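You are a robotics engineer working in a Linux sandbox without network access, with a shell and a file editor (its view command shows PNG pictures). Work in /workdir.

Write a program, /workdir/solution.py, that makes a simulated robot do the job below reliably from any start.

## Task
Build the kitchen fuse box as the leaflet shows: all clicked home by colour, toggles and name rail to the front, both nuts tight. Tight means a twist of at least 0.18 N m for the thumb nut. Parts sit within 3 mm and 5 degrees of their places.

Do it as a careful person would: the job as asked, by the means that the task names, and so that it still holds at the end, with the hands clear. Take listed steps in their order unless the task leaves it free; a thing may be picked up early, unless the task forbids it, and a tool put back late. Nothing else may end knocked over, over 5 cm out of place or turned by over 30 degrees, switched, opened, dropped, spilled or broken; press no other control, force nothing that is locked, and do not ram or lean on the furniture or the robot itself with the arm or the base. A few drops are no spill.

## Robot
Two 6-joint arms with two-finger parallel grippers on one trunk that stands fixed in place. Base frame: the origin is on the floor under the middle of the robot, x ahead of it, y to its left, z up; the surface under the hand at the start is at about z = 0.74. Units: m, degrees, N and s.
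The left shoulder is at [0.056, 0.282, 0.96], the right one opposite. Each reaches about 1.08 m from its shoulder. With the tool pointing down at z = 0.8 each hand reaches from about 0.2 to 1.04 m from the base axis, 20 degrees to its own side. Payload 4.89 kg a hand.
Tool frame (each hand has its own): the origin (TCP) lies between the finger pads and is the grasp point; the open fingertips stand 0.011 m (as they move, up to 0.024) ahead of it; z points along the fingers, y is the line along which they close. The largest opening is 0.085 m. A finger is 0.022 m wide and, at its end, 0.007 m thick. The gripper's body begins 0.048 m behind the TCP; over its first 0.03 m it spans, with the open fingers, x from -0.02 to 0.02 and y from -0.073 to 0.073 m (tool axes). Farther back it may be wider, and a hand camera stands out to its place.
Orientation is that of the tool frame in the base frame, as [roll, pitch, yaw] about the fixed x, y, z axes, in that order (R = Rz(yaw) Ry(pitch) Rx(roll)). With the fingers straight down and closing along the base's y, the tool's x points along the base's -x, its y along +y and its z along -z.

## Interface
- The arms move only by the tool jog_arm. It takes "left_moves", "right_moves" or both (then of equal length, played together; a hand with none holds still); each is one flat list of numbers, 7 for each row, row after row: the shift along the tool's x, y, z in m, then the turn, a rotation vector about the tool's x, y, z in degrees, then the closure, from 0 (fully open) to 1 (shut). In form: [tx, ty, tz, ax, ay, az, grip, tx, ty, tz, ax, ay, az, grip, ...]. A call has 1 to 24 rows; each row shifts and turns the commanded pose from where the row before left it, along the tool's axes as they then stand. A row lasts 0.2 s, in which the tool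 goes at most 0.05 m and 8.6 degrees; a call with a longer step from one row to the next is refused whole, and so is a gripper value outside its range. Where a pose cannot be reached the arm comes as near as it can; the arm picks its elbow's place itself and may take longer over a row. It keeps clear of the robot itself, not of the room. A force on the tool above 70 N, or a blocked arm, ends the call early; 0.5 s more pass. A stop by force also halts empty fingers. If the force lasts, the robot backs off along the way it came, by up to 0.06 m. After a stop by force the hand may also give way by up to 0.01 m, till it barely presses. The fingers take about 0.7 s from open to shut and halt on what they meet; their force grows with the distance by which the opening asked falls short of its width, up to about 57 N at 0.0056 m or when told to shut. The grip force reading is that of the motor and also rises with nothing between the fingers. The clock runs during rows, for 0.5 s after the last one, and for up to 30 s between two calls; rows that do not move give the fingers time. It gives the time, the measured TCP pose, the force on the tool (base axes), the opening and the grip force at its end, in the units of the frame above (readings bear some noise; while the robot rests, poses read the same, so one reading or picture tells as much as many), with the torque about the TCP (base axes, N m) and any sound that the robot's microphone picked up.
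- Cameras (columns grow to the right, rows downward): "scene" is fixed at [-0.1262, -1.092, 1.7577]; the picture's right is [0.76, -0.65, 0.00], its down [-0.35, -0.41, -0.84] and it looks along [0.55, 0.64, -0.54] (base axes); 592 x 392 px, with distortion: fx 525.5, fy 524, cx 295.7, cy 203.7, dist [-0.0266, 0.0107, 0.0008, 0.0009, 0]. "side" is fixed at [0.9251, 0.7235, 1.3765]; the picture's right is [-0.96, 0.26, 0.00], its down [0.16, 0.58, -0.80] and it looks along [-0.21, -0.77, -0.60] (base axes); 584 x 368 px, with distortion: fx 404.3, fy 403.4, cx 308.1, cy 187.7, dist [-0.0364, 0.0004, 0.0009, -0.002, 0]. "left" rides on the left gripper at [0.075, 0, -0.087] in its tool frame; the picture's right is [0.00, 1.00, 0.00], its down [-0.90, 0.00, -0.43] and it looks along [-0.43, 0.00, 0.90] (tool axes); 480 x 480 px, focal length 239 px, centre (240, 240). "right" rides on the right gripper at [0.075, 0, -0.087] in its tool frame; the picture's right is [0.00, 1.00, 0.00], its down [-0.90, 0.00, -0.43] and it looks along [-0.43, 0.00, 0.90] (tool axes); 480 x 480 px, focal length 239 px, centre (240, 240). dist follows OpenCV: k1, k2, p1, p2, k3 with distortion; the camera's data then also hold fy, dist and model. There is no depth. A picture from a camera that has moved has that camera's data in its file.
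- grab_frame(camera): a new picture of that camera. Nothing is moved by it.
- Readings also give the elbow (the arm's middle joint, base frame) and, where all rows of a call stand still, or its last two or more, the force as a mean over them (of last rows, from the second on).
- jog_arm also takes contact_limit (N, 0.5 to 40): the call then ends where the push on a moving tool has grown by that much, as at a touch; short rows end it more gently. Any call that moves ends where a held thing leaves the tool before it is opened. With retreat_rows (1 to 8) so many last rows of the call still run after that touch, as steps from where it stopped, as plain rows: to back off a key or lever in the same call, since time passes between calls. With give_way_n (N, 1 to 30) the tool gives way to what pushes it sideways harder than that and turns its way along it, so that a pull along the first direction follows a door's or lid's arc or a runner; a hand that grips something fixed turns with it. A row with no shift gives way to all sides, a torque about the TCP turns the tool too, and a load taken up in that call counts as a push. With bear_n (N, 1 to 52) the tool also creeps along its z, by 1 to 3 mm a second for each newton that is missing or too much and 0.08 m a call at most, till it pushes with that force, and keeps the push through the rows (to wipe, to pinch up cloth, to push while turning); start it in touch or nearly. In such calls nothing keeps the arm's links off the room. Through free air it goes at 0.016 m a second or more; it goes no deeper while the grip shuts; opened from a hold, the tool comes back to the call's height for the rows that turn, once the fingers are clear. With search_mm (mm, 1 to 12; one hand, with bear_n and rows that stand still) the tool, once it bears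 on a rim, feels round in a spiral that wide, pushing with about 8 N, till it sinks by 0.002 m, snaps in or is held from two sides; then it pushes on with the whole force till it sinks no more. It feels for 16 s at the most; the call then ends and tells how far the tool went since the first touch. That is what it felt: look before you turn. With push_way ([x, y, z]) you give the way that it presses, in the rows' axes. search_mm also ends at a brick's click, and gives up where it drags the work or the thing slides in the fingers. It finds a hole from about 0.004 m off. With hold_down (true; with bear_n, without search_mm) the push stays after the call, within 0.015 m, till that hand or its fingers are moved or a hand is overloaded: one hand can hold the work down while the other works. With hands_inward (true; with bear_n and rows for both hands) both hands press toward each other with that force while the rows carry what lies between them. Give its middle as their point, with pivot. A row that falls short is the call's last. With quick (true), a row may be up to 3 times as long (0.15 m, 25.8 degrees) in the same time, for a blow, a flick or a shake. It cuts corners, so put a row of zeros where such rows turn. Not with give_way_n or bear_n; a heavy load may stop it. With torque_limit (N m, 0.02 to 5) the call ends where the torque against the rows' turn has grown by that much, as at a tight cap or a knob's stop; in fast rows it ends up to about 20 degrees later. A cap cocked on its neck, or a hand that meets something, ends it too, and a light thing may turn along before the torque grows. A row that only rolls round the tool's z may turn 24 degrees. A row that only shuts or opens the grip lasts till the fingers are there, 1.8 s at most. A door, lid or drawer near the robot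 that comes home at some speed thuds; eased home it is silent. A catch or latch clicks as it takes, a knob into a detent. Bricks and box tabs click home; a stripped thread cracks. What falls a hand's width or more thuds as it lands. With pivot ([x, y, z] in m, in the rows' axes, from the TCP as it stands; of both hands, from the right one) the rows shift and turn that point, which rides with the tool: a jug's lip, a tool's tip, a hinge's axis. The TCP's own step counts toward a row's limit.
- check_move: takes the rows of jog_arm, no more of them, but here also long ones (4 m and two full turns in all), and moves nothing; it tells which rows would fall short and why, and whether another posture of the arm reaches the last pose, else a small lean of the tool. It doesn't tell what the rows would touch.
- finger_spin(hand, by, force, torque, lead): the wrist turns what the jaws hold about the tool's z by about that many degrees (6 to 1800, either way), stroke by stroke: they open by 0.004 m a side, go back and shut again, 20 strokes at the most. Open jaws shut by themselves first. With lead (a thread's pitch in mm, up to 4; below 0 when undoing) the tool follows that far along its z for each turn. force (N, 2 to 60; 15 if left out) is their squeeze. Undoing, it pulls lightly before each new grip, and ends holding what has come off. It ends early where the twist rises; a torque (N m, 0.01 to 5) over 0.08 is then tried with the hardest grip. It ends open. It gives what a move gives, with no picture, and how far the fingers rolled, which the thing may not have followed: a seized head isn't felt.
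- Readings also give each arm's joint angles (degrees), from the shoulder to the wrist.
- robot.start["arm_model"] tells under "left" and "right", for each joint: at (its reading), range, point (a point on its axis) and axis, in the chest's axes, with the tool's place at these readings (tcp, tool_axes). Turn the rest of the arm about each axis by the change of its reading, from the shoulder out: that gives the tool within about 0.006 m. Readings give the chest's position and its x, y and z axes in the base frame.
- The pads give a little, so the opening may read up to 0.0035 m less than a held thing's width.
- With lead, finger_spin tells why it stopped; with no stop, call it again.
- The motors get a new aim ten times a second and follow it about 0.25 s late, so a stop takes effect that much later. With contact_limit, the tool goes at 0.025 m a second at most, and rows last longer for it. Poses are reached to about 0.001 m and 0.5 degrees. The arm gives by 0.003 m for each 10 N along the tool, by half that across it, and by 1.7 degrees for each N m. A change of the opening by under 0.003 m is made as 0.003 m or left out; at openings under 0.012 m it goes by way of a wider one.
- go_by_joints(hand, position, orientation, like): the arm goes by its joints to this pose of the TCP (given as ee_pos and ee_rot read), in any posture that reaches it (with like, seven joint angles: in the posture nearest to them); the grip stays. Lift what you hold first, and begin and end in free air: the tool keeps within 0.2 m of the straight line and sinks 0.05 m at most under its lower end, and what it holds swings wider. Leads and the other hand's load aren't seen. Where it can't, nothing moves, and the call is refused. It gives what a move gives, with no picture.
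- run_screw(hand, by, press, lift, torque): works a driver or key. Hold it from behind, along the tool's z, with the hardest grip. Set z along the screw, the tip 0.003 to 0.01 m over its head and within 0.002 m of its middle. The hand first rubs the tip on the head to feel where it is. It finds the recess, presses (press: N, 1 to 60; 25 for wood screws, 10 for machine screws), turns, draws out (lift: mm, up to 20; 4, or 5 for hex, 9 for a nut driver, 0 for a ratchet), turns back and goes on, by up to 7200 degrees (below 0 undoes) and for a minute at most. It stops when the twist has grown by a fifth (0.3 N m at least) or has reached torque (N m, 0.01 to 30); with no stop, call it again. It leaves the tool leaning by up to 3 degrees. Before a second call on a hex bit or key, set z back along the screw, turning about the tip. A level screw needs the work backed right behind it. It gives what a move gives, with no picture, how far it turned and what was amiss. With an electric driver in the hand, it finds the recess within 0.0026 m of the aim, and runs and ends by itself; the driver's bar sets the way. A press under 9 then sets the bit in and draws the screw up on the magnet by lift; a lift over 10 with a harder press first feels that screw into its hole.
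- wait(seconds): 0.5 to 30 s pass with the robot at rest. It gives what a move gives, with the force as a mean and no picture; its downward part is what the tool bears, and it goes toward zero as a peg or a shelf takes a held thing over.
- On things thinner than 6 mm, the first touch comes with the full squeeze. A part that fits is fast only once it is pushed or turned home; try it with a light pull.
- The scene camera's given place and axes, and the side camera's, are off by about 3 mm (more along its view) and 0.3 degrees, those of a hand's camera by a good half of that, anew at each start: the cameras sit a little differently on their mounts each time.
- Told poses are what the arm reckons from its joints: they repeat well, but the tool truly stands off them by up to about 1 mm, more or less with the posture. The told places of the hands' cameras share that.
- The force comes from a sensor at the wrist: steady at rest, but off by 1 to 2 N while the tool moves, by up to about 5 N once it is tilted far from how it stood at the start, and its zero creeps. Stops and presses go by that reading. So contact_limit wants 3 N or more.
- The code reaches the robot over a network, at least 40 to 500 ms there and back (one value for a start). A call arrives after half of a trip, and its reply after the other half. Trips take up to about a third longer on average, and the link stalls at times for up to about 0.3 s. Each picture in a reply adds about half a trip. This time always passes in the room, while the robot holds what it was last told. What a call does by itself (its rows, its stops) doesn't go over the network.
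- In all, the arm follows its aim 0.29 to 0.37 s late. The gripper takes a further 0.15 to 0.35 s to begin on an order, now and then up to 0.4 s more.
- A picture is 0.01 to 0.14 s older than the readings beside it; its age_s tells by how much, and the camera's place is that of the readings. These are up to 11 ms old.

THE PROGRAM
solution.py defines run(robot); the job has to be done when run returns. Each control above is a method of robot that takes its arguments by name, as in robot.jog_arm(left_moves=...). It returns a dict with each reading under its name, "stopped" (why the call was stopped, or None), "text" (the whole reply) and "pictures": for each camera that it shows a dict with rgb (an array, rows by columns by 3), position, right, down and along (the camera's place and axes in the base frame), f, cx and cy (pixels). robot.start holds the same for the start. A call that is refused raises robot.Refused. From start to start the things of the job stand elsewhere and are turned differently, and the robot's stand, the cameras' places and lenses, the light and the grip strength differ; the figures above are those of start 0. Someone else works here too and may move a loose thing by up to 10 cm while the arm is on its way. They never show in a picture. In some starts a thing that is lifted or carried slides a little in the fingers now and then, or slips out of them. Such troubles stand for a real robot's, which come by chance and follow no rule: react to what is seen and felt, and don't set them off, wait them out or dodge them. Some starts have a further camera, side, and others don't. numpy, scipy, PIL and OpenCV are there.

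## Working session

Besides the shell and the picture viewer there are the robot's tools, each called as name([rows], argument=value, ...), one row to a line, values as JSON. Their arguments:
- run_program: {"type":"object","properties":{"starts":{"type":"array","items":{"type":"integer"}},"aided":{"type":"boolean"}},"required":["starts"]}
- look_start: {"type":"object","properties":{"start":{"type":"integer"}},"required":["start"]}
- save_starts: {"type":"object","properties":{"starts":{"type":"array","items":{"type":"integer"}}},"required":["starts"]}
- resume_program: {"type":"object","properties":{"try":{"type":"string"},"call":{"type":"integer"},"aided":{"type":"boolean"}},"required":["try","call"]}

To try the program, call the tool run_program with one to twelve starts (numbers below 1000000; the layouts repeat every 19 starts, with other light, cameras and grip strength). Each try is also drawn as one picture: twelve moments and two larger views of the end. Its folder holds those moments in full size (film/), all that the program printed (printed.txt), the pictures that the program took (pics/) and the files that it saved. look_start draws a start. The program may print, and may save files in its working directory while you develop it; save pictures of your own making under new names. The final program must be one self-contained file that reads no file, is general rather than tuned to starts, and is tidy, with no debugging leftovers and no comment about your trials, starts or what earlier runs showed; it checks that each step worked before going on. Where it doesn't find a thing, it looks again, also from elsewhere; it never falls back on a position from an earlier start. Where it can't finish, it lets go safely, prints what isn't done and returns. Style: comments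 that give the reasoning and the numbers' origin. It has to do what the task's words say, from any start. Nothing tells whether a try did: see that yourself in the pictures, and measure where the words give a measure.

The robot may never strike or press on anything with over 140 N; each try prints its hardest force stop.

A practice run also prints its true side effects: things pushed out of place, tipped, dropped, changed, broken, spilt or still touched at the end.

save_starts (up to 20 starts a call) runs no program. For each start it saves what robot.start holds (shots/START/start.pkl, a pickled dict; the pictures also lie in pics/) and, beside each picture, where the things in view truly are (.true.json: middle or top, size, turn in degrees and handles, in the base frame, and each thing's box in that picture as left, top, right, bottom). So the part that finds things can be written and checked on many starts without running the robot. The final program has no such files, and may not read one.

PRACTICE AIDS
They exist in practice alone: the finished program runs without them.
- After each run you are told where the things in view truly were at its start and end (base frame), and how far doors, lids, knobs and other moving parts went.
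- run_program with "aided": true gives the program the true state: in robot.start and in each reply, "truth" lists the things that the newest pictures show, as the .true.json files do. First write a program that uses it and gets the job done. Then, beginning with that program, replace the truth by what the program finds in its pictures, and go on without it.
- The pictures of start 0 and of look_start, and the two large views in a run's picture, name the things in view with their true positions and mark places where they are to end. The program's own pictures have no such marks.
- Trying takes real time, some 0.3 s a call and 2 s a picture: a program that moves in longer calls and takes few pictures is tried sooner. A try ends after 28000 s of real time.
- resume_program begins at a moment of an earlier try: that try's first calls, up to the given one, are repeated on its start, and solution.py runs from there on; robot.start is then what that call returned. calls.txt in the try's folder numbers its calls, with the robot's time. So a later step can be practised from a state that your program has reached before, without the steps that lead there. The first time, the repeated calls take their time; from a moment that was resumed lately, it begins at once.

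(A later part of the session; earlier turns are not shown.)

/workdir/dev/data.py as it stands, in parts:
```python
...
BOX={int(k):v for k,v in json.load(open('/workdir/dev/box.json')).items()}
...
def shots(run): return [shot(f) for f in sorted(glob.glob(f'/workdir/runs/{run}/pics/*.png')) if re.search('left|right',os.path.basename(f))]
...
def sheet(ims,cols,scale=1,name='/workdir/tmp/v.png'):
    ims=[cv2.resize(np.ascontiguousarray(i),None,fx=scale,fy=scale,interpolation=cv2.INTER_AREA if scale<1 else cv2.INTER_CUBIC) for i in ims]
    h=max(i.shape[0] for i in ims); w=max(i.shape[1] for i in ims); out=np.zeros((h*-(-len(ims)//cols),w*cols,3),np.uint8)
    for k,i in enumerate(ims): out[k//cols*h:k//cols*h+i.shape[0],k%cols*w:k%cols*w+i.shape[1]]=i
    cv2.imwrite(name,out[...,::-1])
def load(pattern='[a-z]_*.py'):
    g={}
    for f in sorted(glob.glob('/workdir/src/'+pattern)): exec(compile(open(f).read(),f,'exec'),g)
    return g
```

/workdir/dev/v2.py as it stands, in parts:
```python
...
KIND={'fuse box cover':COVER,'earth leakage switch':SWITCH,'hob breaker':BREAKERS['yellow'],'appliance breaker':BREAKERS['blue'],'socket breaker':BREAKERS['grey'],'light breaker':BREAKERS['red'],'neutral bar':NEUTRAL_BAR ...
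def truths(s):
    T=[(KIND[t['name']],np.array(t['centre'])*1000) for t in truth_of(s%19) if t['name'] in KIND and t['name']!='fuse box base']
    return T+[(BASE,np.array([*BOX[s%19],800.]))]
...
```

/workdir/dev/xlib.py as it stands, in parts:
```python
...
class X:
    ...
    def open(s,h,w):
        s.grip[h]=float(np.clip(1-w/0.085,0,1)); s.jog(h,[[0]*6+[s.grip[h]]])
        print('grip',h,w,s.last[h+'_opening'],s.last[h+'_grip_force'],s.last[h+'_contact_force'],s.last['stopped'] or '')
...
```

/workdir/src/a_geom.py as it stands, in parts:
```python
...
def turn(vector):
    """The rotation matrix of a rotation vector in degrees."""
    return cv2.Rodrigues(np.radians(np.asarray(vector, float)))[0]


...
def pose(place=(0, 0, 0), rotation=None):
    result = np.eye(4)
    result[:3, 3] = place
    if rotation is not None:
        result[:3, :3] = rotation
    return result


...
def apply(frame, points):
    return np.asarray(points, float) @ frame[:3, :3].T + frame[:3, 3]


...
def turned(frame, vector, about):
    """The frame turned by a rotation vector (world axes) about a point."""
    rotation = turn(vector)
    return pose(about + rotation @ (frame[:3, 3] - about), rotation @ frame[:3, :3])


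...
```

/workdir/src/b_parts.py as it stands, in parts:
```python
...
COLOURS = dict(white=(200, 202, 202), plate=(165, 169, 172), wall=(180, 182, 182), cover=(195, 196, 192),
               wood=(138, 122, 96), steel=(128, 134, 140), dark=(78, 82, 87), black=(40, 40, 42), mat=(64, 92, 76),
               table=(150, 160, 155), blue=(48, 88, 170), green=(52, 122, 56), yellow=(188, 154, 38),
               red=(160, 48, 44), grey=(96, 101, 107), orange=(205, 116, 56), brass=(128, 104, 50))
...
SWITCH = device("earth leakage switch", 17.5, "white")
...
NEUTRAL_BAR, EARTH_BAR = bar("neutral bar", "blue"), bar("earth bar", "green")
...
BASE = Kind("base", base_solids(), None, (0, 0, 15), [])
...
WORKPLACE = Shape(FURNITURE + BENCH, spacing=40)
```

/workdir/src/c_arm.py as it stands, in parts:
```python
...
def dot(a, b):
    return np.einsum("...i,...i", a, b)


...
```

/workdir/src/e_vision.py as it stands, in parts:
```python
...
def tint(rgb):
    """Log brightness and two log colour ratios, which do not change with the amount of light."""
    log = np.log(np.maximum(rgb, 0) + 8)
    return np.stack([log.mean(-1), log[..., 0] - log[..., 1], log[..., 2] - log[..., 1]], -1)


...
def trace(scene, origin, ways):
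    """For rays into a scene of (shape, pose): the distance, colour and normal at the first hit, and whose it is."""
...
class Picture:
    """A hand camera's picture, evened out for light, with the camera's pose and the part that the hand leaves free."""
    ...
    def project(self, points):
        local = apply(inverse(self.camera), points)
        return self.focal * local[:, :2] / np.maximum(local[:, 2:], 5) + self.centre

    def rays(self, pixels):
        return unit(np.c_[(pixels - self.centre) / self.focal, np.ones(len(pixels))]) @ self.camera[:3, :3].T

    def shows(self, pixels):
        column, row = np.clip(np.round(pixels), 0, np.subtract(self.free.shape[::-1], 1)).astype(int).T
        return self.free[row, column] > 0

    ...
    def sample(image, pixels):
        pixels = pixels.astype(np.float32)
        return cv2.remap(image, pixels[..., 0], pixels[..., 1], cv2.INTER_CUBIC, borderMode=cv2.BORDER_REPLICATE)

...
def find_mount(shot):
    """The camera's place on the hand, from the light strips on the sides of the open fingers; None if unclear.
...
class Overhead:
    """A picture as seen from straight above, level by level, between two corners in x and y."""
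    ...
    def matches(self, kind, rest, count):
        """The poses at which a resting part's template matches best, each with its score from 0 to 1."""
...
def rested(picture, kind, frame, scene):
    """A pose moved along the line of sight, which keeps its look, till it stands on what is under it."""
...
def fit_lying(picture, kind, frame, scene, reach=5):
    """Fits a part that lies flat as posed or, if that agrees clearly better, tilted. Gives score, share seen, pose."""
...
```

```bash
cd /workdir/dev; export OMP_NUM_THREADS=1 OPENBLAS_NUM_THREADS=1; cat > v5.py <<'E'
# gather well-fitted true parts -> tmp/fits.pkl ; colour statistics
from v2 import *
import collections
out=[]
for s in map(int,sys.argv[1].split(',')):
    S=shots(f'007_start{s}'); M={p['side']:find_mount(p) for p in S[:2]}; T=truths(s); B=pose((*BOX[s%19],750.8),turn(-90*Z))
    for k in range(2,len(S)):
        p=S[k]; pic=Picture(p,M[p['side']],85); items=[]
        for kind,c in T:
            if not pic.shows(pic.project(c[None]))[0]: continue
            scene=[(WORKPLACE,B)]+([] if kind is BASE else [(BASE.shape,B)])
            o=Overhead(pic,c-40,c+40,750.8); best=(0,0,None)
            for r in range({SWITCH:3,NEUTRAL_BAR:2,EARTH_BAR:2}.get(kind,1)):
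                for cs,fr in o.matches(kind,r,1):
                    for flip in (0,180):
                        f=rested(pic,kind,turned(fr,flip*Z,apply(fr,kind.shape.middle)),scene); res=fit_lying(pic,kind,f,scene)
                        if res[0]>best[0]: best=(*res,r)
            if best[2] is not None: out.append((s,k,kind.name,best,c,np.linalg.norm(c-pic.eye)))
pickle.dump(out,open(f'/workdir/tmp/fits{sys.argv[2]}.pkl','wb'))
E
(python v5.py 19,20,23,24,25,26 a &  python v5.py 27,28,30,33,35,36 b; wait); cat > v6.py <<'E'
from v2 import *
import collections
F=sum((pickle.load(open(f'/workdir/tmp/fits{x}.pkl','rb')) for x in 'ab'),[])
K={k.name:k for k in KIND.values()}
st=collections.defaultdict(list); cache={}
for s,k,name,(sc,sh,f,r),c,dist in F:
    kind=K[name]
    if sc<0.5 or sh<0.8 or np.linalg.norm((apply(f,kind.shape.middle)-c)[:2])>6: continue
    if (s,k) not in cache:
        if s not in cache: S=shots(f'007_start{s}'); cache={s:(S,{p['side']:find_mount(p) for p in S[:2]})}
        S,M=cache[s]; cache[s,k]=Picture(S[k],M[S[k]['side']],85)
    pic=cache[s,k]; cr=pic.project(apply(f,kind.shape.corners)); grid=np.stack(np.meshgrid(*np.linspace(cr.min(0),cr.max(0),50).T),-1).reshape(-1,2)
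    res=[trace([(kind.shape,f)],pic.eye,pic.rays(grid+d)) for d in((0,0),(1.5,0),(-1.5,0),(0,1.5),(0,-1.5))]
    d,col,n,own=res[0]; ok=(own==0)&pic.shows(grid)
    for _,c2,n2,_ in res[1:]: ok&=(c2==col).all(1)&(dot(n,n2)>0.9)
    t=tint(pic.sample(pic.smooth,grid[None])[0])
    for nm,rgb in COLOURS.items():
        for up in(0,1):
            m=ok&(col==rgb).all(1)&((n[:,2]>0.7)==up)
            if m.sum()>=4: st[name.split()[-1],nm,up].append(np.r_[np.median(t[m],0),t[m].std(0)])
np.set_printoptions(precision=2)
for key,v in sorted(st.items(),key=lambda kv:(kv[0][1],kv[0][0])):
    v=np.array(v); e=tint(np.array(COLOURS[key[1]])*(1 if key[2] else 0.75))
    print(f'{str(key):32s}',f'{len(v):3d}','exp',e,'med',np.median(v[:,:3],0),'sd',v[:,:3].std(0),'in',v[:,3:].mean(0))
E
python v6.py
```

```text
('breaker', 'black', 1)          158 exp [3.88 0.   0.04] med [ 4.15 -0.02  0.04] sd [0.17 0.03 0.05] in [0.06 0.02 0.03]
('breaker', 'black', 0)           36 exp [3.65 0.   0.04] med [ 3.78 -0.05  0.07] sd [0.22 0.13 0.16] in [0.09 0.05 0.06]
('nut', 'black', 0)               23 exp [3.65 0.   0.04] med [ 3.45 -0.16 -0.09] sd [0.23 0.04 0.03] in [0.14 0.04 0.03]
('nut', 'black', 1)               41 exp [3.88 0.   0.04] med [ 4.22 -0.01  0.02] sd [0.1  0.01 0.01] in [0.26 0.02 0.01]
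('switch', 'black', 0)             9 exp [3.65 0.   0.04] med [ 3.73 -0.03 -0.03] sd [0.27 0.03 0.03] in [0.1  0.02 0.02]
('switch', 'black', 1)            11 exp [3.88 0.   0.04] med [ 4.01 -0.02  0.02] sd [0.12 0.02 0.02] in [0.05 0.01 0.01]
('bar', 'blue', 1)                53 exp [ 4.59 -0.54  0.62] med [ 4.71 -0.46  0.52] sd [0.1  0.05 0.03] in [0.03 0.04 0.02]
('bar', 'blue', 0)                24 exp [ 4.33 -0.52  0.6 ] med [ 4.17 -0.48  0.48] sd [0.26 0.08 0.05] in [0.09 0.05 0.05]
('base', 'blue', 1)                2 exp [ 4.59 -0.54  0.62] med [ 5.06 -0.18  0.26] sd [0.03 0.   0.01] in [0.24 0.1  0.12]
('breaker', 'blue', 0)            66 exp [ 4.33 -0.52  0.6 ] med [ 4.64 -0.54  0.52] sd [0.21 0.1  0.04] in [0.07 0.07 0.04]
('breaker', 'blue', 1)            78 exp [ 4.59 -0.54  0.62] med [ 4.71 -0.44  0.52] sd [0.1  0.06 0.03] in [0.2  0.11 0.1 ]
('bar', 'brass', 1)               60 exp [ 4.56  0.19 -0.66] med [ 4.62  0.14 -0.55] sd [0.24 0.03 0.13] in [0.06 0.02 0.06]
('bar', 'brass', 0)                6 exp [ 4.31  0.19 -0.64] med [ 3.73 -0.02 -0.48] sd [0.12 0.08 0.25] in [0.15 0.05 0.1 ]
('base', 'dark', 0)                1 exp [ 4.24 -0.04  0.05] med [ 4.11 -0.03  0.03] sd [0. 0. 0.] in [0.14 0.02 0.02]
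('base', 'dark', 1)                1 exp [ 4.5  -0.05  0.05] med [ 4.95 -0.03  0.05] sd [0. 0. 0.] in [0.05 0.01 0.01]
('bar', 'green', 1)               35 exp [ 4.37 -0.77 -0.71] med [ 4.59 -0.62 -0.51] sd [0.16 0.05 0.03] in [0.04 0.04 0.02]
('bar', 'green', 0)               18 exp [ 4.12 -0.75 -0.69] med [ 3.74 -0.58 -0.47] sd [0.23 0.14 0.11] in [0.12 0.07 0.06]
('base', 'grey', 1)                1 exp [ 4.69 -0.05  0.05] med [ 5.18 -0.01  0.03] sd [0. 0. 0.] in [0.04 0.01 0.01]
('breaker', 'grey', 0)            60 exp [ 4.43 -0.05  0.05] med [ 4.63 -0.03  0.05] sd [0.16 0.02 0.02] in [0.09 0.01 0.01]
('breaker', 'grey', 1)            60 exp [ 4.69 -0.05  0.05] med [ 4.89 -0.04  0.06] sd [0.09 0.01 0.01] in [0.15 0.01 0.01]
('base', 'plate', 1)               2 exp [ 5.17 -0.02  0.02] med [ 5.34 -0.01  0.01] sd [0. 0. 0.] in [0.13 0.01 0.01]
('breaker', 'red', 0)             21 exp [ 4.12  1.07 -0.07] med [ 4.35  0.81 -0.06] sd [0.12 0.13 0.02] in [0.1  0.07 0.02]
('breaker', 'red', 1)             21 exp [ 4.37  1.1  -0.07] med [ 4.58  0.83 -0.05] sd [0.13 0.11 0.03] in [0.2  0.17 0.02]
('base', 'steel', 1)               2 exp [ 4.96 -0.04  0.04] med [ 5.28 -0.03  0.03] sd [0.18 0.   0.  ] in [0.08 0.   0.  ]
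('base', 'white', 1)               2 exp [ 5.34 -0.01  0.  ] med [ 5.18  0.   -0.  ] sd [0.09 0.01 0.01] in [0.1  0.01 0.01]
('breaker', 'white', 0)          182 exp [ 5.07 -0.01  0.  ] med [ 4.98 -0.01 -0.  ] sd [0.25 0.05 0.02] in [0.15 0.02 0.01]
('breaker', 'white', 1)          182 exp [ 5.34 -0.01  0.  ] med [ 5.28 -0.01  0.02] sd [0.08 0.01 0.01] in [0.13 0.01 0.01]
('switch', 'white', 0)            38 exp [ 5.07 -0.01  0.  ] med [ 4.94  0.   -0.01] sd [0.24 0.02 0.01] in [0.22 0.01 0.01]
('switch', 'white', 1)            42 exp [ 5.34 -0.01  0.  ] med [ 5.48 -0.    0.01] sd [0.06 0.01 0.01] in [0.03 0.   0.  ]
('base', 'wood', 1)                2 exp [ 4.83  0.12 -0.22] med [ 4.94  0.1  -0.16] sd [0.04 0.01 0.02] in [0.15 0.02 0.03]
('breaker', 'yellow', 0)          23 exp [ 4.47  0.19 -1.22] med [ 4.76  0.2  -1.26] sd [0.09 0.02 0.19] in [0.08 0.01 0.18]
('breaker', 'yellow', 1)          23 exp [ 4.73  0.19 -1.26] med [ 4.85  0.19 -1.11] sd [0.08 0.01 0.1 ] in [0.09 0.01 0.12]
```

```bash
cd /workdir/dev; export OMP_NUM_THREADS=1 OPENBLAS_NUM_THREADS=1; cat > v7.py <<'E'
from v2 import *
F=sum((pickle.load(open(f'/workdir/tmp/fits{x}.pkl','rb')) for x in 'ab'),[])
K={k.name:k for k in KIND.values()}
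ims=[]
def face(pic,f,z,xs,ys,px=5):
    gx,gy=np.meshgrid(np.arange(*xs,1/px),np.arange(ys[1],ys[0],-1/px)); P=apply(f,np.c_[gx.ravel(),gy.ravel(),np.full(gx.size,z)])
    u=pic.project(P).reshape(*gx.shape,2); return np.clip(pic.sample(pic.rgb,u),0,255).astype(np.uint8)
for name in('blue breaker','grey breaker','red breaker','yellow breaker'):
    c=sorted([x for x in F if x[2]==name and x[3][0]>0.6 and x[3][1]>0.95],key=lambda x:x[5])[:2]
    for s,k,_,(sc,sh,f,r),cc,d in c:
        S=shots(f'007_start{s}'); M={p['side']:find_mount(p) for p in S[:2]}; pic=Picture(S[k],M[S[k]['side']],85)
        ims.append(face(pic,f,65.8,(-12,12),(-30,30))); print(name,d)
sheet(ims,8)
E
python v7.py
```

```text
blue breaker 179.62329735416444
blue breaker 197.3575647816682
grey breaker 203.60893117993527
grey breaker 208.13711643935395
red breaker 211.3626499670369
red breaker 222.46412249893615
yellow breaker 211.90988095545674
yellow breaker 255.22251511542768
```

View /workdir/tmp/v.png

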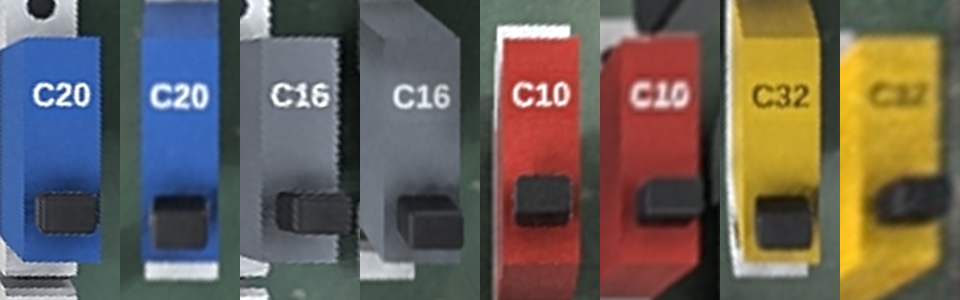

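```bash
cd /workdir; grep -n "== rcd" -A28 runs/005_start2/printed.txt | cut -c1-220; grep -n "== bus" -A70 runs/005_start2/printed.txt | cut -c1-330; python - <<'E'
import pickle
s=pickle.load(open('shots/0/start.pkl','rb'))
for j in s['arm_model']['right']['joints'] if 'joints' in s['arm_model']['right'] else s['arm_model']['right']: print(j)
E
```

```text
29:== rcd
30-  at t=55.5 d=(0.1,-0.1,-0.8) rot=[179.9, -0.3, 90.0] F=[0.3, -0.2, 0.3] M=[0.03, 0.04, 0.01] w=0.0648 g=0.0  
31-  shut t=57.9 d=(-0.1,-0.1,-1.0) rot=[179.9, -0.3, 90.0] F=[-0.9, 0.2, 0.3] M=[-0.01, -0.04, -0.01] w=0.0448 g=47.1  left_mean force: [0.21, 0.0, 0.37] | right_mean force: [-0.13, -0.08, 0.65]
32-  lifted t=59.5 d=(-0.1,-0.2,109.2) rot=[179.9, -0.3, 90.0] F=[0.2, -0.2, -2.4] M=[0.02, 0.01, 0.0] w=0.0448 g=46.9  
33-  above t=63.1 d=(-0.3,-0.3,27.6) rot=[179.9, -0.3, 90.0] F=[0.3, -0.5, -2.1] M=[0.07, 0.03, 0.0] w=0.0448 g=47.1  
34-   truth earth leakage switch -54.0 0.0 90.4 -90.0 0 [0.805, 0.878]
35-   ! stopped in row 5 (right hand): the force on the tool changed by as much as was asked; the commanded pose now lies on the row's line, as far along as the tool got stopped in row 5 (right hand): the force on the to
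36-  touch t=71.1 d=(-0.3,-0.2,1.1) rot=[179.9, -0.3, 90.0] F=[0.4, -0.3, -1.9] M=[0.07, 0.0, 0.01] w=0.0448 g=47.4 stopped in row 5 (right hand): the force on the tool changed by as much as was asked; the commanded pose
37-  cmd-0.4 t=72.3 d=(-0.3,-0.1,1.0) rot=[179.9, -0.3, 90.0] F=[0.3, -0.5, 1.4] M=[0.05, 0.08, 0.01] w=0.0448 g=47.5  
38-  cmd-1.9 t=73.4 d=(-0.2,-0.1,0.9) rot=[179.9, -0.3, 90.0] F=[-0.4, -0.4, 4.1] M=[-0.01, 0.03, 0.01] w=0.0448 g=46.8  
39-  cmd-3.4 t=74.5 d=(-0.4,0.0,0.9) rot=[179.7, -0.3, 90.0] F=[1.0, -0.5, 8.1] M=[-0.01, 0.03, 0.0] w=0.0448 g=47.5  
40-  cmd-4.9 t=75.7 d=(-0.2,0.2,0.9) rot=[179.8, -0.3, 90.0] F=[-1.1, -0.9, 10.3] M=[-0.02, 0.07, 0.01] w=0.0448 g=47.5  
41-  cmd-6.4 t=76.8 d=(-0.2,0.3,0.8) rot=[179.7, -0.3, 90.0] F=[0.1, -1.1, 13.9] M=[-0.04, 0.09, -0.01] w=0.0448 g=47.7  
42-  cmd-7.9 t=78.0 d=(0.1,0.3,0.6) rot=[179.6, -0.3, 90.0] F=[-0.2, -1.5, 16.2] M=[-0.06, 0.11, 0.0] w=0.0448 g=47.1  
43-  cmd-9.4 t=79.1 d=(0.2,0.4,0.6) rot=[179.6, -0.2, 90.0] F=[-0.8, -2.1, 20.1] M=[-0.08, 0.15, 0.01] w=0.0448 g=47.2  
44-  cmd-10.9 t=80.2 d=(0.3,0.1,0.6) rot=[179.6, -0.4, 90.0] F=[-1.0, -1.0, 22.1] M=[0.02, 0.21, 0.01] w=0.0448 g=47.5  
45-  cmd-12.4 t=81.4 d=(0.4,0.4,0.5) rot=[179.7, -0.2, 90.0] F=[-2.3, -3.0, 26.8] M=[-0.1, 0.22, 0.0] w=0.0448 g=47.3  
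46-  cmd-13.9 t=82.5 d=(0.5,0.4,0.5) rot=[179.7, -0.2, 90.0] F=[-2.8, -3.4, 28.5] M=[-0.1, 0.25, 0.01] w=0.0448 g=47.8  
47-  cmd-15.4 t=83.7 d=(0.6,0.3,0.4) rot=[179.7, -0.2, 90.0] F=[-4.1, -3.2, 32.3] M=[-0.17, 0.22, 0.0] w=0.0448 g=47.7  
48-   ! None heard: snap
49-  cmd-16.9 t=84.9 d=(0.2,-0.1,-0.7) rot=[179.8, -0.3, 90.0] F=[-5.7, -3.2, 33.7] M=[-0.12, 0.24, 0.02] w=0.0448 g=48.0  heard: snap
50-  cmd-18.4 t=86.0 d=(0.2,-0.1,-0.7) rot=[179.8, -0.3, 90.0] F=[-4.6, -4.7, 36.9] M=[-0.07, 0.37, 0.01] w=0.0448 g=47.8  
51-  cmd-19.9 t=87.1 d=(0.2,-0.1,-0.7) rot=[179.8, -0.3, 90.0] F=[-5.0, -5.1, 39.0] M=[-0.07, 0.39, 0.0] w=0.0448 g=47.4  
52-  cmd-21.4 t=88.2 d=(0.3,-0.1,-0.7) rot=[179.8, -0.3, 90.0] F=[-5.8, -5.5, 43.1] M=[-0.12, 0.45, 0.0] w=0.0448 g=47.3  
53-  pull t=89.4 d=(0.3,-0.1,-0.7) rot=[179.8, -0.3, 90.0] F=[4.1, 1.1, -3.7] M=[0.07, -0.1, 0.01] w=0.0448 g=47.6  
54-  open t=91.5 d=(0.3,-0.1,-0.6) rot=[179.8, -0.3, 90.0] F=[0.2, -0.2, -0.1] M=[0.0, 0.02, 0.0] w=0.0552 g=0.0  left_mean force: [0.04, -0.03, 0.17] | right_mean force: [0.29, -0.27, -0.53]
55-   truth earth leakage switch -54.0 1.0 63.4 -90.0 0 [0.777, 0.85]
56-== brk0
57-  at t=97.3 d=(0.3,0.5,0.5) rot=[179.8, -0.1, 90.1] F=[0.0, -0.1, -0.1] M=[0.0, -0.01, 0.01] w=0.0652 g=0.2  
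198:== bus
199-  at t=340.8 d=(-0.1,-0.8,1.2) rot=[-179.9, -0.1, 90.1] F=[0.0, 0.2, 0.2] M=[-0.04, 0.01, 0.0] w=0.0276 g=0.0  
200-  shut t=342.5 d=(0.1,-0.7,1.3) rot=[180.0, -0.1, 90.1] F=[0.6, -0.1, 1.0] M=[0.04, 0.0, -0.01] w=0.0072 g=47.9  left_mean force: [0.15, -0.06, 0.82] | right_mean force: [-0.12, 0.12, -0.32]
201-  lifted t=344.1 d=(-0.7,-0.8,109.7) rot=[-179.9, -0.1, 90.2] F=[-0.1, -0.2, -0.6] M=[0.01, 0.0, -0.03] w=0.0072 g=47.9  
202-  above t=348.0 d=(-0.7,-1.3,15.8) rot=[-179.9, 0.0, 90.1] F=[0.1, -0.1, 0.0] M=[0.02, 0.04, 0.0] w=0.0072 g=47.4  
203-   truth comb busbar -0.0 -42.0 86.4 -90.0 3 [0.826, 0.848]
204-   ! stopped in row 13 (left hand): the force on the tool changed by as much as was asked; the commanded pose now lies on the row's line, as far along as the tool got stopped in row 13 (left hand): the force on the tool changed by as much as was asked; the commanded pose now lies on the row's line, as far along as the tool g
205-  touch t=351.7 d=(0.5,-1.2,7.0) rot=[179.9, 0.0, 90.0] F=[1.7, 0.1, -0.5] M=[-0.04, -0.06, -0.04] w=0.0072 g=47.6 stopped in row 13 (left hand): the force on the tool changed by as much as was asked; the commanded pose now lies on the row's line, as far along as the tool got stopped in row 13 (left hand): the force on the t
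206-  cmd5.5 t=352.9 d=(0.1,-1.4,7.4) rot=[179.5, -0.1, 90.0] F=[2.8, 0.7, 1.5] M=[-0.02, -0.13, -0.02] w=0.0072 g=47.7  
207-  cmd4.0 t=354.0 d=(0.3,-1.5,6.7) rot=[179.5, -0.1, 90.0] F=[3.1, 0.3, 2.7] M=[0.02, -0.17, -0.05] w=0.0072 g=47.2  
208-  cmd2.5 t=355.1 d=(0.5,-1.6,6.0) rot=[179.5, -0.1, 90.0] F=[3.9, 0.3, 3.4] M=[0.0, -0.1, -0.03] w=0.0072 g=47.5  
209-  cmd1.0 t=356.3 d=(1.1,-0.2,4.1) rot=[179.7, -0.1, 90.0] F=[5.1, 1.1, 3.9] M=[0.07, 0.0, -0.02] w=0.0068 g=47.3  
210-  cmd-0.5 t=357.5 d=(1.2,-0.4,3.6) rot=[179.6, -0.2, 90.0] F=[5.2, 2.4, 5.0] M=[0.11, 0.0, -0.03] w=0.0068 g=47.1  
211-  cmd-2.0 t=358.6 d=(1.3,-0.7,3.4) rot=[179.6, -0.1, 90.0] F=[4.4, 3.1, 7.4] M=[0.1, 0.0, 0.0] w=0.0068 g=47.9  
212-  cmd-3.5 t=359.7 d=(1.2,-0.6,3.3) rot=[179.5, -0.1, 90.0] F=[4.0, 1.5, 11.0] M=[0.11, 0.0, 0.01] w=0.0068 g=47.3  
213-  cmd-5.0 t=360.8 d=(1.2,-0.8,3.2) rot=[179.4, -0.1, 90.1] F=[3.3, 3.5, 13.2] M=[0.14, -0.01, 0.04] w=0.0068 g=47.6  
214-   ! None heard: snap
215-  cmd-6.5 t=362.0 d=(1.7,-0.1,2.3) rot=[179.4, -0.1, 90.1] F=[3.8, 3.9, 16.4] M=[0.21, 0.0, 0.11] w=0.0068 g=47.4  heard: snap
216-  cmd-8.0 t=363.1 d=(1.7,-0.1,2.3) rot=[179.4, -0.1, 90.1] F=[1.9, 5.9, 18.1] M=[0.06, -0.01, 0.08] w=0.0068 g=46.9  
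217-  cmd-9.5 t=364.2 d=(1.7,-0.2,2.3) rot=[179.4, -0.1, 90.1] F=[0.7, 6.5, 22.5] M=[0.11, 0.05, 0.08] w=0.0068 g=47.0  
218-  cmd-11.0 t=365.4 d=(1.7,-0.3,2.3) rot=[179.4, -0.1, 90.1] F=[1.0, 6.3, 23.7] M=[0.14, 0.05, -0.01] w=0.0068 g=47.7  
219-  cmd-12.5 t=366.6 d=(1.7,-0.3,2.3) rot=[179.3, -0.1, 90.1] F=[-0.6, 7.6, 28.7] M=[0.13, 0.05, 0.02] w=0.0068 g=47.7  
220-  cmd-14.0 t=367.7 d=(1.7,-0.4,2.3) rot=[179.3, -0.1, 90.1] F=[-1.0, 7.1, 30.0] M=[0.19, 0.04, -0.02] w=0.0068 g=48.0  
221-  cmd-15.5 t=368.8 d=(1.7,-0.4,2.3) rot=[179.3, -0.1, 90.1] F=[-1.2, 5.1, 33.8] M=[0.17, 0.11, 0.06] w=0.0068 g=47.7  
222-  cmd-17.0 t=370.0 d=(1.7,-0.5,2.3) rot=[179.2, -0.1, 90.1] F=[-1.6, 5.3, 36.1] M=[0.22, 0.13, 0.05] w=0.0068 g=47.4  
223-  pull t=371.1 d=(1.8,-0.4,2.5) rot=[179.5, 0.0, 90.1] F=[8.5, -1.3, -7.4] M=[-0.05, -0.14, 0.01] w=0.0068 g=47.6  
224-  open t=373.1 d=(1.8,-0.4,2.5) rot=[179.5, -0.1, 90.1] F=[0.2, -0.3, 0.3] M=[0.02, 0.04, 0.0] w=0.0168 g=0.0  left_mean force: [0.58, -0.18, -0.1] | right_mean force: [-0.01, 0.14, -0.12]
225-   truth comb busbar -1.0 -40.0 73.4 -90.0 0 [0.813, 0.834]
226-== cover
227-  at t=378.7 d=(-0.9,0.3,0.4) rot=[-179.9, -0.1, 90.1] F=[0.0, 0.2, 0.1] M=[-0.04, 0.01, -0.01] w=0.032 g=0.0  
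228-  shut t=380.4 d=(-1.1,0.4,0.6) rot=[-180.0, 0.0, 90.1] F=[0.1, -0.6, 0.3] M=[0.13, 0.14, -0.01] w=0.0159 g=47.4  left_mean force: [-0.39, 0.12, 0.51] | right_mean force: [0.04, -0.03, -0.22]
229-  lifted t=382.0 d=(-1.4,0.6,116.3) rot=[-179.8, -0.1, 90.1] F=[0.1, -0.2, -2.0] M=[0.01, 0.1, -0.03] w=0.0159 g=47.3  
230-  above t=385.8 d=(-1.1,-0.4,31.1) rot=[-179.9, 0.0, 90.1] F=[0.3, 0.2, -1.7] M=[-0.04, 0.13, -0.01] w=0.0159 g=47.1  
231-   truth fuse box cover -0.0 3.0 92.4 -90.0 0 [0.807, 0.88]
232-   ! stopped in row 9 (left hand): the force on the tool changed by as much as was asked; the commanded pose now lies on the row's line, as far along as the tool got stopped in row 9 (left hand): the force on the tool changed by as much as was asked; the commanded pose now lies on the row's line, as far along as the tool got
233-  touch t=394.8 d=(-1.9,-0.1,1.3) rot=[179.9, 0.0, 90.0] F=[0.1, 0.0, -1.8] M=[-0.07, 0.09, -0.01] w=0.0159 g=47.9 stopped in row 9 (left hand): the force on the tool changed by as much as was asked; the commanded pose now lies on the row's line, as far along as the tool got stopped in row 9 (left hand): the force on the too
234-  cmd-1.7 t=396.0 d=(-1.9,-0.3,1.2) rot=[179.8, 0.1, 90.0] F=[-1.8, 0.4, 4.0] M=[-0.04, -0.06, 0.01] w=0.0159 g=47.8  
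235-  cmd-4.7 t=397.2 d=(-1.9,-0.2,1.2) rot=[179.7, 0.1, 90.0] F=[-1.7, -0.3, 8.3] M=[-0.65, -0.18, -0.18] w=0.0159 g=48.0  
236-  cmd-7.7 t=398.3 d=(-1.9,-0.2,1.2) rot=[179.7, 0.1, 90.0] F=[-3.6, 3.3, 15.1] M=[-0.49, -0.21, -0.11] w=0.0159 g=47.8  
237-  cmd-10.7 t=399.5 d=(-1.8,-0.3,1.2) rot=[179.6, 0.1, 90.0] F=[-5.6, 3.9, 24.4] M=[0.29, 0.34, 0.06] w=0.0159 g=47.4  
238-  pull t=400.6 d=(-1.5,0.8,2.9) rot=[-180.0, -0.1, 90.0] F=[0.0, 0.0, -2.1] M=[0.0, 0.11, -0.03] w=0.0159 g=48.3  
239-  open t=402.2 d=(-1.7,-0.5,3.5) rot=[179.9, -0.1, 90.0] F=[-0.2, 0.0, -0.2] M=[-0.01, -0.01, -0.03] w=0.0224 g=0.0  left_mean force: [-0.02, -0.1, -0.74] | right_mean force: [0.14, -0.06, -0.1]
240-   truth fuse box cover -0.0 2.0 63.4 -90.0 0 [0.777, 0.85]
241-  shut t=410.3 d=(0.1,-0.2,0.4) rot=[180.0, 0.1, -179.9] F=[0.1, 0.1, 0.6] M=[-0.01, 0.04, -0.01] w=0.0268 g=47.7  left_mean force: [0.08, 0.17, 0.64] | right_mean force: [0.11, -0.3, 0.06]
242-   truth thumb nut -101.0 2.0 110.4 -90.0 0 [0.854, 0.868]
243-   truth thumb nut -190.0 -40.0 7.4 -90.0 0 [0.751, 0.765]
244-   ! stopped in row 12 (left hand): the force on the tool changed by as much as was asked; the commanded pose now lies on the row's line, as far along as the tool got stopped in row 12 (left hand): the force on the tool changed by as much as was asked; the commanded pose now lies on the row's line, as far along as the tool g
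245-  touch t=418.2 d=(0.3,0.1,7.8) rot=[180.0, 0.1, -179.9] F=[-0.8, 0.0, 0.7] M=[0.0, 0.04, -0.01] w=0.0268 g=47.5 stopped in row 12 (left hand): the force on the tool changed by as much as was asked; the commanded pose now lies on the row's line, as far along as the tool got stopped in row 12 (left hand): the force on the too
246-  search t=422.9 d=(0.1,0.1,7.8) rot=[-179.9, 0.7, -179.9] F=[0.5, -0.9, 0.9] M=[0.03, 0.0, -0.01] w=0.0268 g=47.8 stopped in row 2 (left hand): it sank and bears again, or is held from two sides; the commanded pose is now the measured one left_mean force: [-1.88, 0.48, 7.87] | right_mean force: [0.03, -0.18, 0.31] | the lef
247-   truth thumb nut -101.0 1.0 100.4 -90.0 0 [0.844, 0.858]
248-   truth thumb nut -190.0 -40.0 7.4 -90.0 0 [0.751, 0.765]
249-  spin t=477.5 d=(1.0,0.1,7.2) rot=[-179.6, 1.3, -179.8] F=[0.0, -0.2, 0.1] M=[0.03, 0.01, -0.03] w=0.0408 g=0.0  left_mean force: [-0.05, -0.06, 0.49] | right_mean force: [0.16, -0.17, 0.45] | fingers rolled: 720.0 | strokes: 6
250-   truth thumb nut -101.0 1.0 98.4 -90.0 0 [0.842, 0.856]
251-   truth thumb nut -190.0 -40.0 7.4 -90.0 0 [0.751, 0.765]
252-  spin t=532.0 d=(0.7,0.2,5.1) rot=[-179.6, 1.9, -179.5] F=[0.0, -0.2, 0.1] M=[0.03, 0.01, -0.03] w=0.0408 g=0.1  left_mean force: [0.15, -0.2, -0.01] | right_mean force: [0.28, -0.2, 0.42] | fingers rolled: 720.0 | strokes: 6
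253-   truth thumb nut -101.0 1.0 96.4 -89.0 0 [0.84, 0.854]
254-   truth thumb nut -190.0 -40.0 7.4 -90.0 0 [0.751, 0.765]
at
range
point
axis
slides
tcp
tool_axes
```

```bash
cd /workdir; python - <<'E'
import pickle
s=pickle.load(open('shots/0/start.pkl','rb'))
m=s['arm_model']['right']; print(m['range'],m['slides'])
print([k for k in s])
E
cat runs/005_start2/calls.txt | head -5; grep -c . runs/005_start2/calls.txt; grep -n "== nbar" -A27 runs/005_start2/printed.txt | cut -c1-150
```

```text
[[-170.0, 170.0], [-95.0, 112.0], [0.0, 0.0], [2.0, 164.0], [-66.0, 273.0], [-170.0, 170.0], [-175.0, 175.0]] [False, False, False, False, False, False, False]
['stopped', 'text', 't', 'left_ee_pos', 'left_ee_rot', 'left_contact_force', 'left_moment', 'left_opening', 'left_grip_force', 'left_joint angles', 'left_elbow', 'right_ee_pos', 'right_ee_rot', 'right_contact_force', 'right_moment', 'right_opening', 'right_grip_force', 'right_joint angles', 'right_elbow', 'chest position', 'chest axes', 'pictures', 'arm_model']
1 2.4 s jog_arm
2 5.9 s jog_arm
3 7.5 s jog_arm
4 9.3 s jog_arm
5 10.4 s jog_arm
266
1:== nbar
2-  at t=18.4 d=(-0.1,1.3,-0.2) rot=[-179.9, 0.1, 89.9] F=[0.0, 0.3, 0.3] M=[-0.04, -0.02, 0.02] w=0.0335 g=0.1  
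3-  shut t=20.1 d=(-0.2,1.3,-0.3) rot=[-179.9, 0.1, 89.9] F=[0.1, 0.2, 0.6] M=[-0.03, -0.03, -0.01] w=0.014 g=47.7  left_mean force: [0.29, -0.25, -0.
4-  lifted t=21.5 d=(-0.3,1.4,84.8) rot=[-179.9, 0.1, 89.9] F=[0.0, -0.2, -0.3] M=[0.02, -0.01, 0.0] w=0.014 g=47.9  
5-  above t=24.5 d=(-0.6,0.9,12.2) rot=[-179.9, 0.1, 90.0] F=[0.0, -0.1, -0.3] M=[0.0, -0.02, 0.03] w=0.014 g=47.2  
6-   truth neutral bar -45.0 59.0 49.4 -90.0 0 [0.789, 0.811]
7-   ! stopped in row 15 (right hand): the force on the tool changed by as much as was asked; the commanded pose now lies on the row's line, as far al
8-  touch t=28.9 d=(-0.3,0.9,1.6) rot=[-179.9, 0.1, 90.0] F=[0.5, -0.1, 1.1] M=[0.03, 0.02, 0.01] w=0.014 g=47.4 stopped in row 15 (right hand): the f
9-  cmd0.1 t=30.1 d=(-0.3,0.9,1.6) rot=[180.0, 0.1, 89.9] F=[0.0, 0.3, 2.5] M=[-0.06, -0.03, 0.01] w=0.014 g=47.8  
10-  cmd-1.4 t=31.2 d=(-0.2,1.0,1.5) rot=[180.0, 0.1, 90.0] F=[-0.7, -0.4, 6.8] M=[0.0, -0.02, 0.01] w=0.014 g=47.8  
11-  cmd-2.9 t=32.3 d=(0.1,1.1,1.5) rot=[180.0, 0.1, 89.9] F=[-0.7, -0.4, 8.2] M=[-0.03, 0.05, 0.0] w=0.014 g=47.9  
12-  cmd-4.4 t=33.5 d=(0.0,1.3,1.5) rot=[179.9, 0.1, 89.9] F=[0.3, -0.3, 12.2] M=[-0.07, 0.06, 0.0] w=0.014 g=48.1  
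13-  cmd-5.9 t=34.6 d=(0.0,1.4,1.4) rot=[179.9, 0.1, 89.9] F=[-0.3, -0.7, 13.9] M=[-0.05, 0.04, 0.02] w=0.014 g=47.8  
14-  cmd-7.4 t=35.7 d=(-0.3,1.6,1.2) rot=[179.9, 0.1, 89.9] F=[-0.8, -1.3, 18.0] M=[-0.08, 0.14, 0.01] w=0.014 g=48.0  
15-  cmd-8.9 t=36.9 d=(-0.2,1.7,1.2) rot=[179.9, 0.1, 89.9] F=[-1.5, -1.6, 19.6] M=[-0.1, 0.13, 0.01] w=0.014 g=47.3  
16-  cmd-10.4 t=38.0 d=(-0.2,1.7,1.1) rot=[179.8, 0.1, 89.9] F=[-2.5, -2.3, 23.7] M=[-0.11, 0.14, 0.01] w=0.014 g=47.3  
17-  cmd-11.9 t=39.1 d=(-0.1,1.7,1.0) rot=[179.8, 0.1, 90.0] F=[-3.1, -2.6, 25.5] M=[-0.13, 0.14, 0.02] w=0.014 g=47.7  
18-   ! None heard: snap
19-  cmd-13.4 t=40.3 d=(-0.1,1.2,0.3) rot=[179.9, 0.1, 90.0] F=[-6.1, -3.6, 28.0] M=[-0.14, 0.26, 0.0] w=0.014 g=48.2  heard: snap
20-  cmd-14.9 t=41.4 d=(-0.1,1.2,0.3) rot=[179.9, 0.1, 90.0] F=[-6.9, -3.8, 30.4] M=[-0.14, 0.25, 0.0] w=0.014 g=48.3  
21-  cmd-16.4 t=42.5 d=(0.0,1.2,0.3) rot=[179.9, 0.1, 90.0] F=[-7.8, -4.4, 34.1] M=[-0.15, 0.3, 0.01] w=0.014 g=47.7  
22-  cmd-17.9 t=43.6 d=(0.0,1.2,0.2) rot=[179.8, 0.1, 90.0] F=[-5.6, -4.6, 35.6] M=[-0.09, 0.3, 0.01] w=0.014 g=47.5  
23-  cmd-19.4 t=44.8 d=(0.0,1.3,0.2) rot=[179.8, 0.1, 90.0] F=[-6.4, -4.7, 38.9] M=[-0.14, 0.36, 0.01] w=0.014 g=47.6  
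24-  cmd-20.9 t=45.9 d=(0.1,1.3,0.2) rot=[179.8, 0.1, 90.0] F=[-7.1, -5.1, 41.1] M=[-0.15, 0.34, 0.02] w=0.014 g=47.7  
25-  cmd-22.4 t=47.0 d=(0.1,1.4,0.2) rot=[179.7, 0.1, 90.0] F=[-8.2, -5.5, 45.0] M=[-0.19, 0.35, 0.01] w=0.014 g=48.1  
26-  pull t=48.1 d=(0.1,1.3,0.3) rot=[179.8, 0.1, 90.0] F=[4.3, 1.0, -3.7] M=[0.06, -0.14, 0.03] w=0.014 g=47.7  
27-  open t=50.1 d=(0.1,1.3,0.2) rot=[179.8, 0.1, 90.0] F=[0.6, 0.1, -0.2] M=[-0.01, 0.06, 0.0] w=0.0236 g=0.0  left_mean force: [0.11, -0.09, 0.2] | 
28-   truth neutral bar -45.0 59.0 37.4 -90.0 0 [0.777, 0.799]
```

```bash
cd /workdir
python - <<'E'
import numpy as np
for n,(L,a,b) in dict(black=(4.08,-.01,.03),blue=(4.72,-.48,.52),brass=(4.58,.14,-.55),green=(4.52,-.62,-.51),grey=(4.89,-.04,.06),red=(4.58,.83,-.05),white=(5.33,-.01,.01),yellow=(4.9,.19,-1.18)).items():
    g=L-(a+b)/3; print(n,np.round(np.exp([g+a,g,g+b])-8))
E
cd dev; export OMP_NUM_THREADS=1 OPENBLAS_NUM_THREADS=1; cat > v8.py <<'E'
from v2 import *
F=sum((pickle.load(open(f'/workdir/tmp/fits{x}.pkl','rb')) for x in 'ab'),[])
K={k.name:k for k in KIND.values()}
for name in ('base','cover','busbar'):
    for s,k,_,(sc,sh,f,r),c,d in [x for x in F if x[2]==name][:14]: print(name,s,k,round(sc,2),round(sh,2),apply(f,K[name].shape.middle)-c,round(d),f[2,3].round(1))
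E
python v8.py
```

```text
black [50. 51. 53.]
blue [ 60. 103. 178.]
brass [121. 104.  57.]
green [ 64. 126.  72.]
grey [119. 124. 132.]
red [164.  67.  64.]
white [196. 198. 201.]
yellow [218. 179.  49.]
base 19 2 0.54 1.0 [ 0.8 10.6  0.3] 432 750.8
base 19 4 0.18 0.52 [ -0.6 -15.    0.4] 278 750.9
base 19 5 0.29 0.99 [  1.4 -18.4   0.3] 280 750.8
base 19 7 0.39 0.57 [  0.1 -21.3   1.5] 232 752.1
base 19 8 0.19 0.77 [-1.5 12.4  0.3] 216 750.8
base 20 2 0.53 1.0 [-0.6 10.1  0. ] 437 750.5
base 20 4 0.37 0.52 [ -0.7 -18.3   0.4] 279 750.9
base 20 5 0.49 0.99 [0.5 4.4 2.7] 282 753.2
base 20 8 0.53 0.55 [ -1.2 -13.1  -0.2] 300 750.3
base 20 9 0.44 0.98 [ -0.2 -15.3  -0.2] 353 750.3
base 23 2 0.29 1.0 [-1.3  4.4  0.4] 446 750.9
base 23 4 0.35 0.88 [ -1.1 -19.1   0.4] 279 750.9
base 23 5 0.22 0.9 [ -1.2 -19.    0.2] 280 750.8
base 23 7 0.21 0.64 [ -3.9 -18.7  -0.4] 209 750.1
cover 19 9 0.13 0.48 [  0.4 -37.9   0. ] 288 750.8
cover 20 9 0.18 0.65 [ -4.1 -18.7   0.1] 282 750.8
cover 23 2 0.26 0.67 [ -1.5 -37.3   0.1] 536 750.9
cover 23 9 0.23 0.91 [  2.2 -41.7   0.1] 303 750.9
cover 24 9 0.15 0.69 [  3.2 -29.8   0.1] 282 750.8
cover 25 5 0.41 0.43 [ -2.1 -27.3   3.5] 442 754.3
cover 25 9 0.17 1.0 [  2.5 -41.4   0.1] 283 750.8
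cover 26 9 0.31 0.4 [-16.9  -1.1   0.3] 281 751.0
cover 27 9 0.14 0.85 [  2.7 -42.6   0.1] 293 750.8
cover 28 2 0.46 0.84 [ -2.5 -29.    0.3] 542 751.0
cover 28 9 0.37 0.99 [  1.  -33.3  -5. ] 304 745.8
cover 30 9 0.18 0.83 [  3.1 -40.5  -0.1] 285 750.7
cover 33 2 0.12 0.92 [  7.8 -44.2  -0. ] 559 750.7
cover 33 4 0.72 0.55 [ 1.8 -1.7  0.6] 425 751.4
busbar 19 9 0.16 0.53 [  4.9 -27.4 -12.8] 303 750.8
busbar 20 9 0.64 0.78 [ -0.2 -13.9  -1.6] 290 762.1
busbar 23 9 0.82 0.58 [-0.3 -4.4  6.7] 276 770.4
busbar 24 9 0.55 0.88 [  2.  -32.7   7.6] 291 771.2
busbar 25 8 0.66 0.28 [  3.5  27.7 -12.8] 373 750.8
busbar 25 9 0.47 0.7 [  9.3 -18.6   5.8] 293 769.5
busbar 26 9 0.18 1.0 [  5.9 -28.3   7.8] 290 771.5
busbar 27 9 0.47 0.96 [  3.1 -34.6   7.9] 309 771.5
busbar 28 2 0.64 0.71 [ -1.5 -22.2  -1.9] 512 761.8
busbar 28 9 0.08 0.62 [  6.6 -21.9   7.8] 293 771.5
busbar 30 9 0.68 0.74 [  5.3 -21.5  27.4] 293 791.1
busbar 33 2 0.12 1.0 [  5.6 -39.5   7.9] 585 771.6
busbar 33 8 0.18 0.06 [ -9.2 -10.  -12.8] 386 750.9
busbar 33 9 0.54 0.57 [ -4.5   4.4 -11.4] 305 752.7
```

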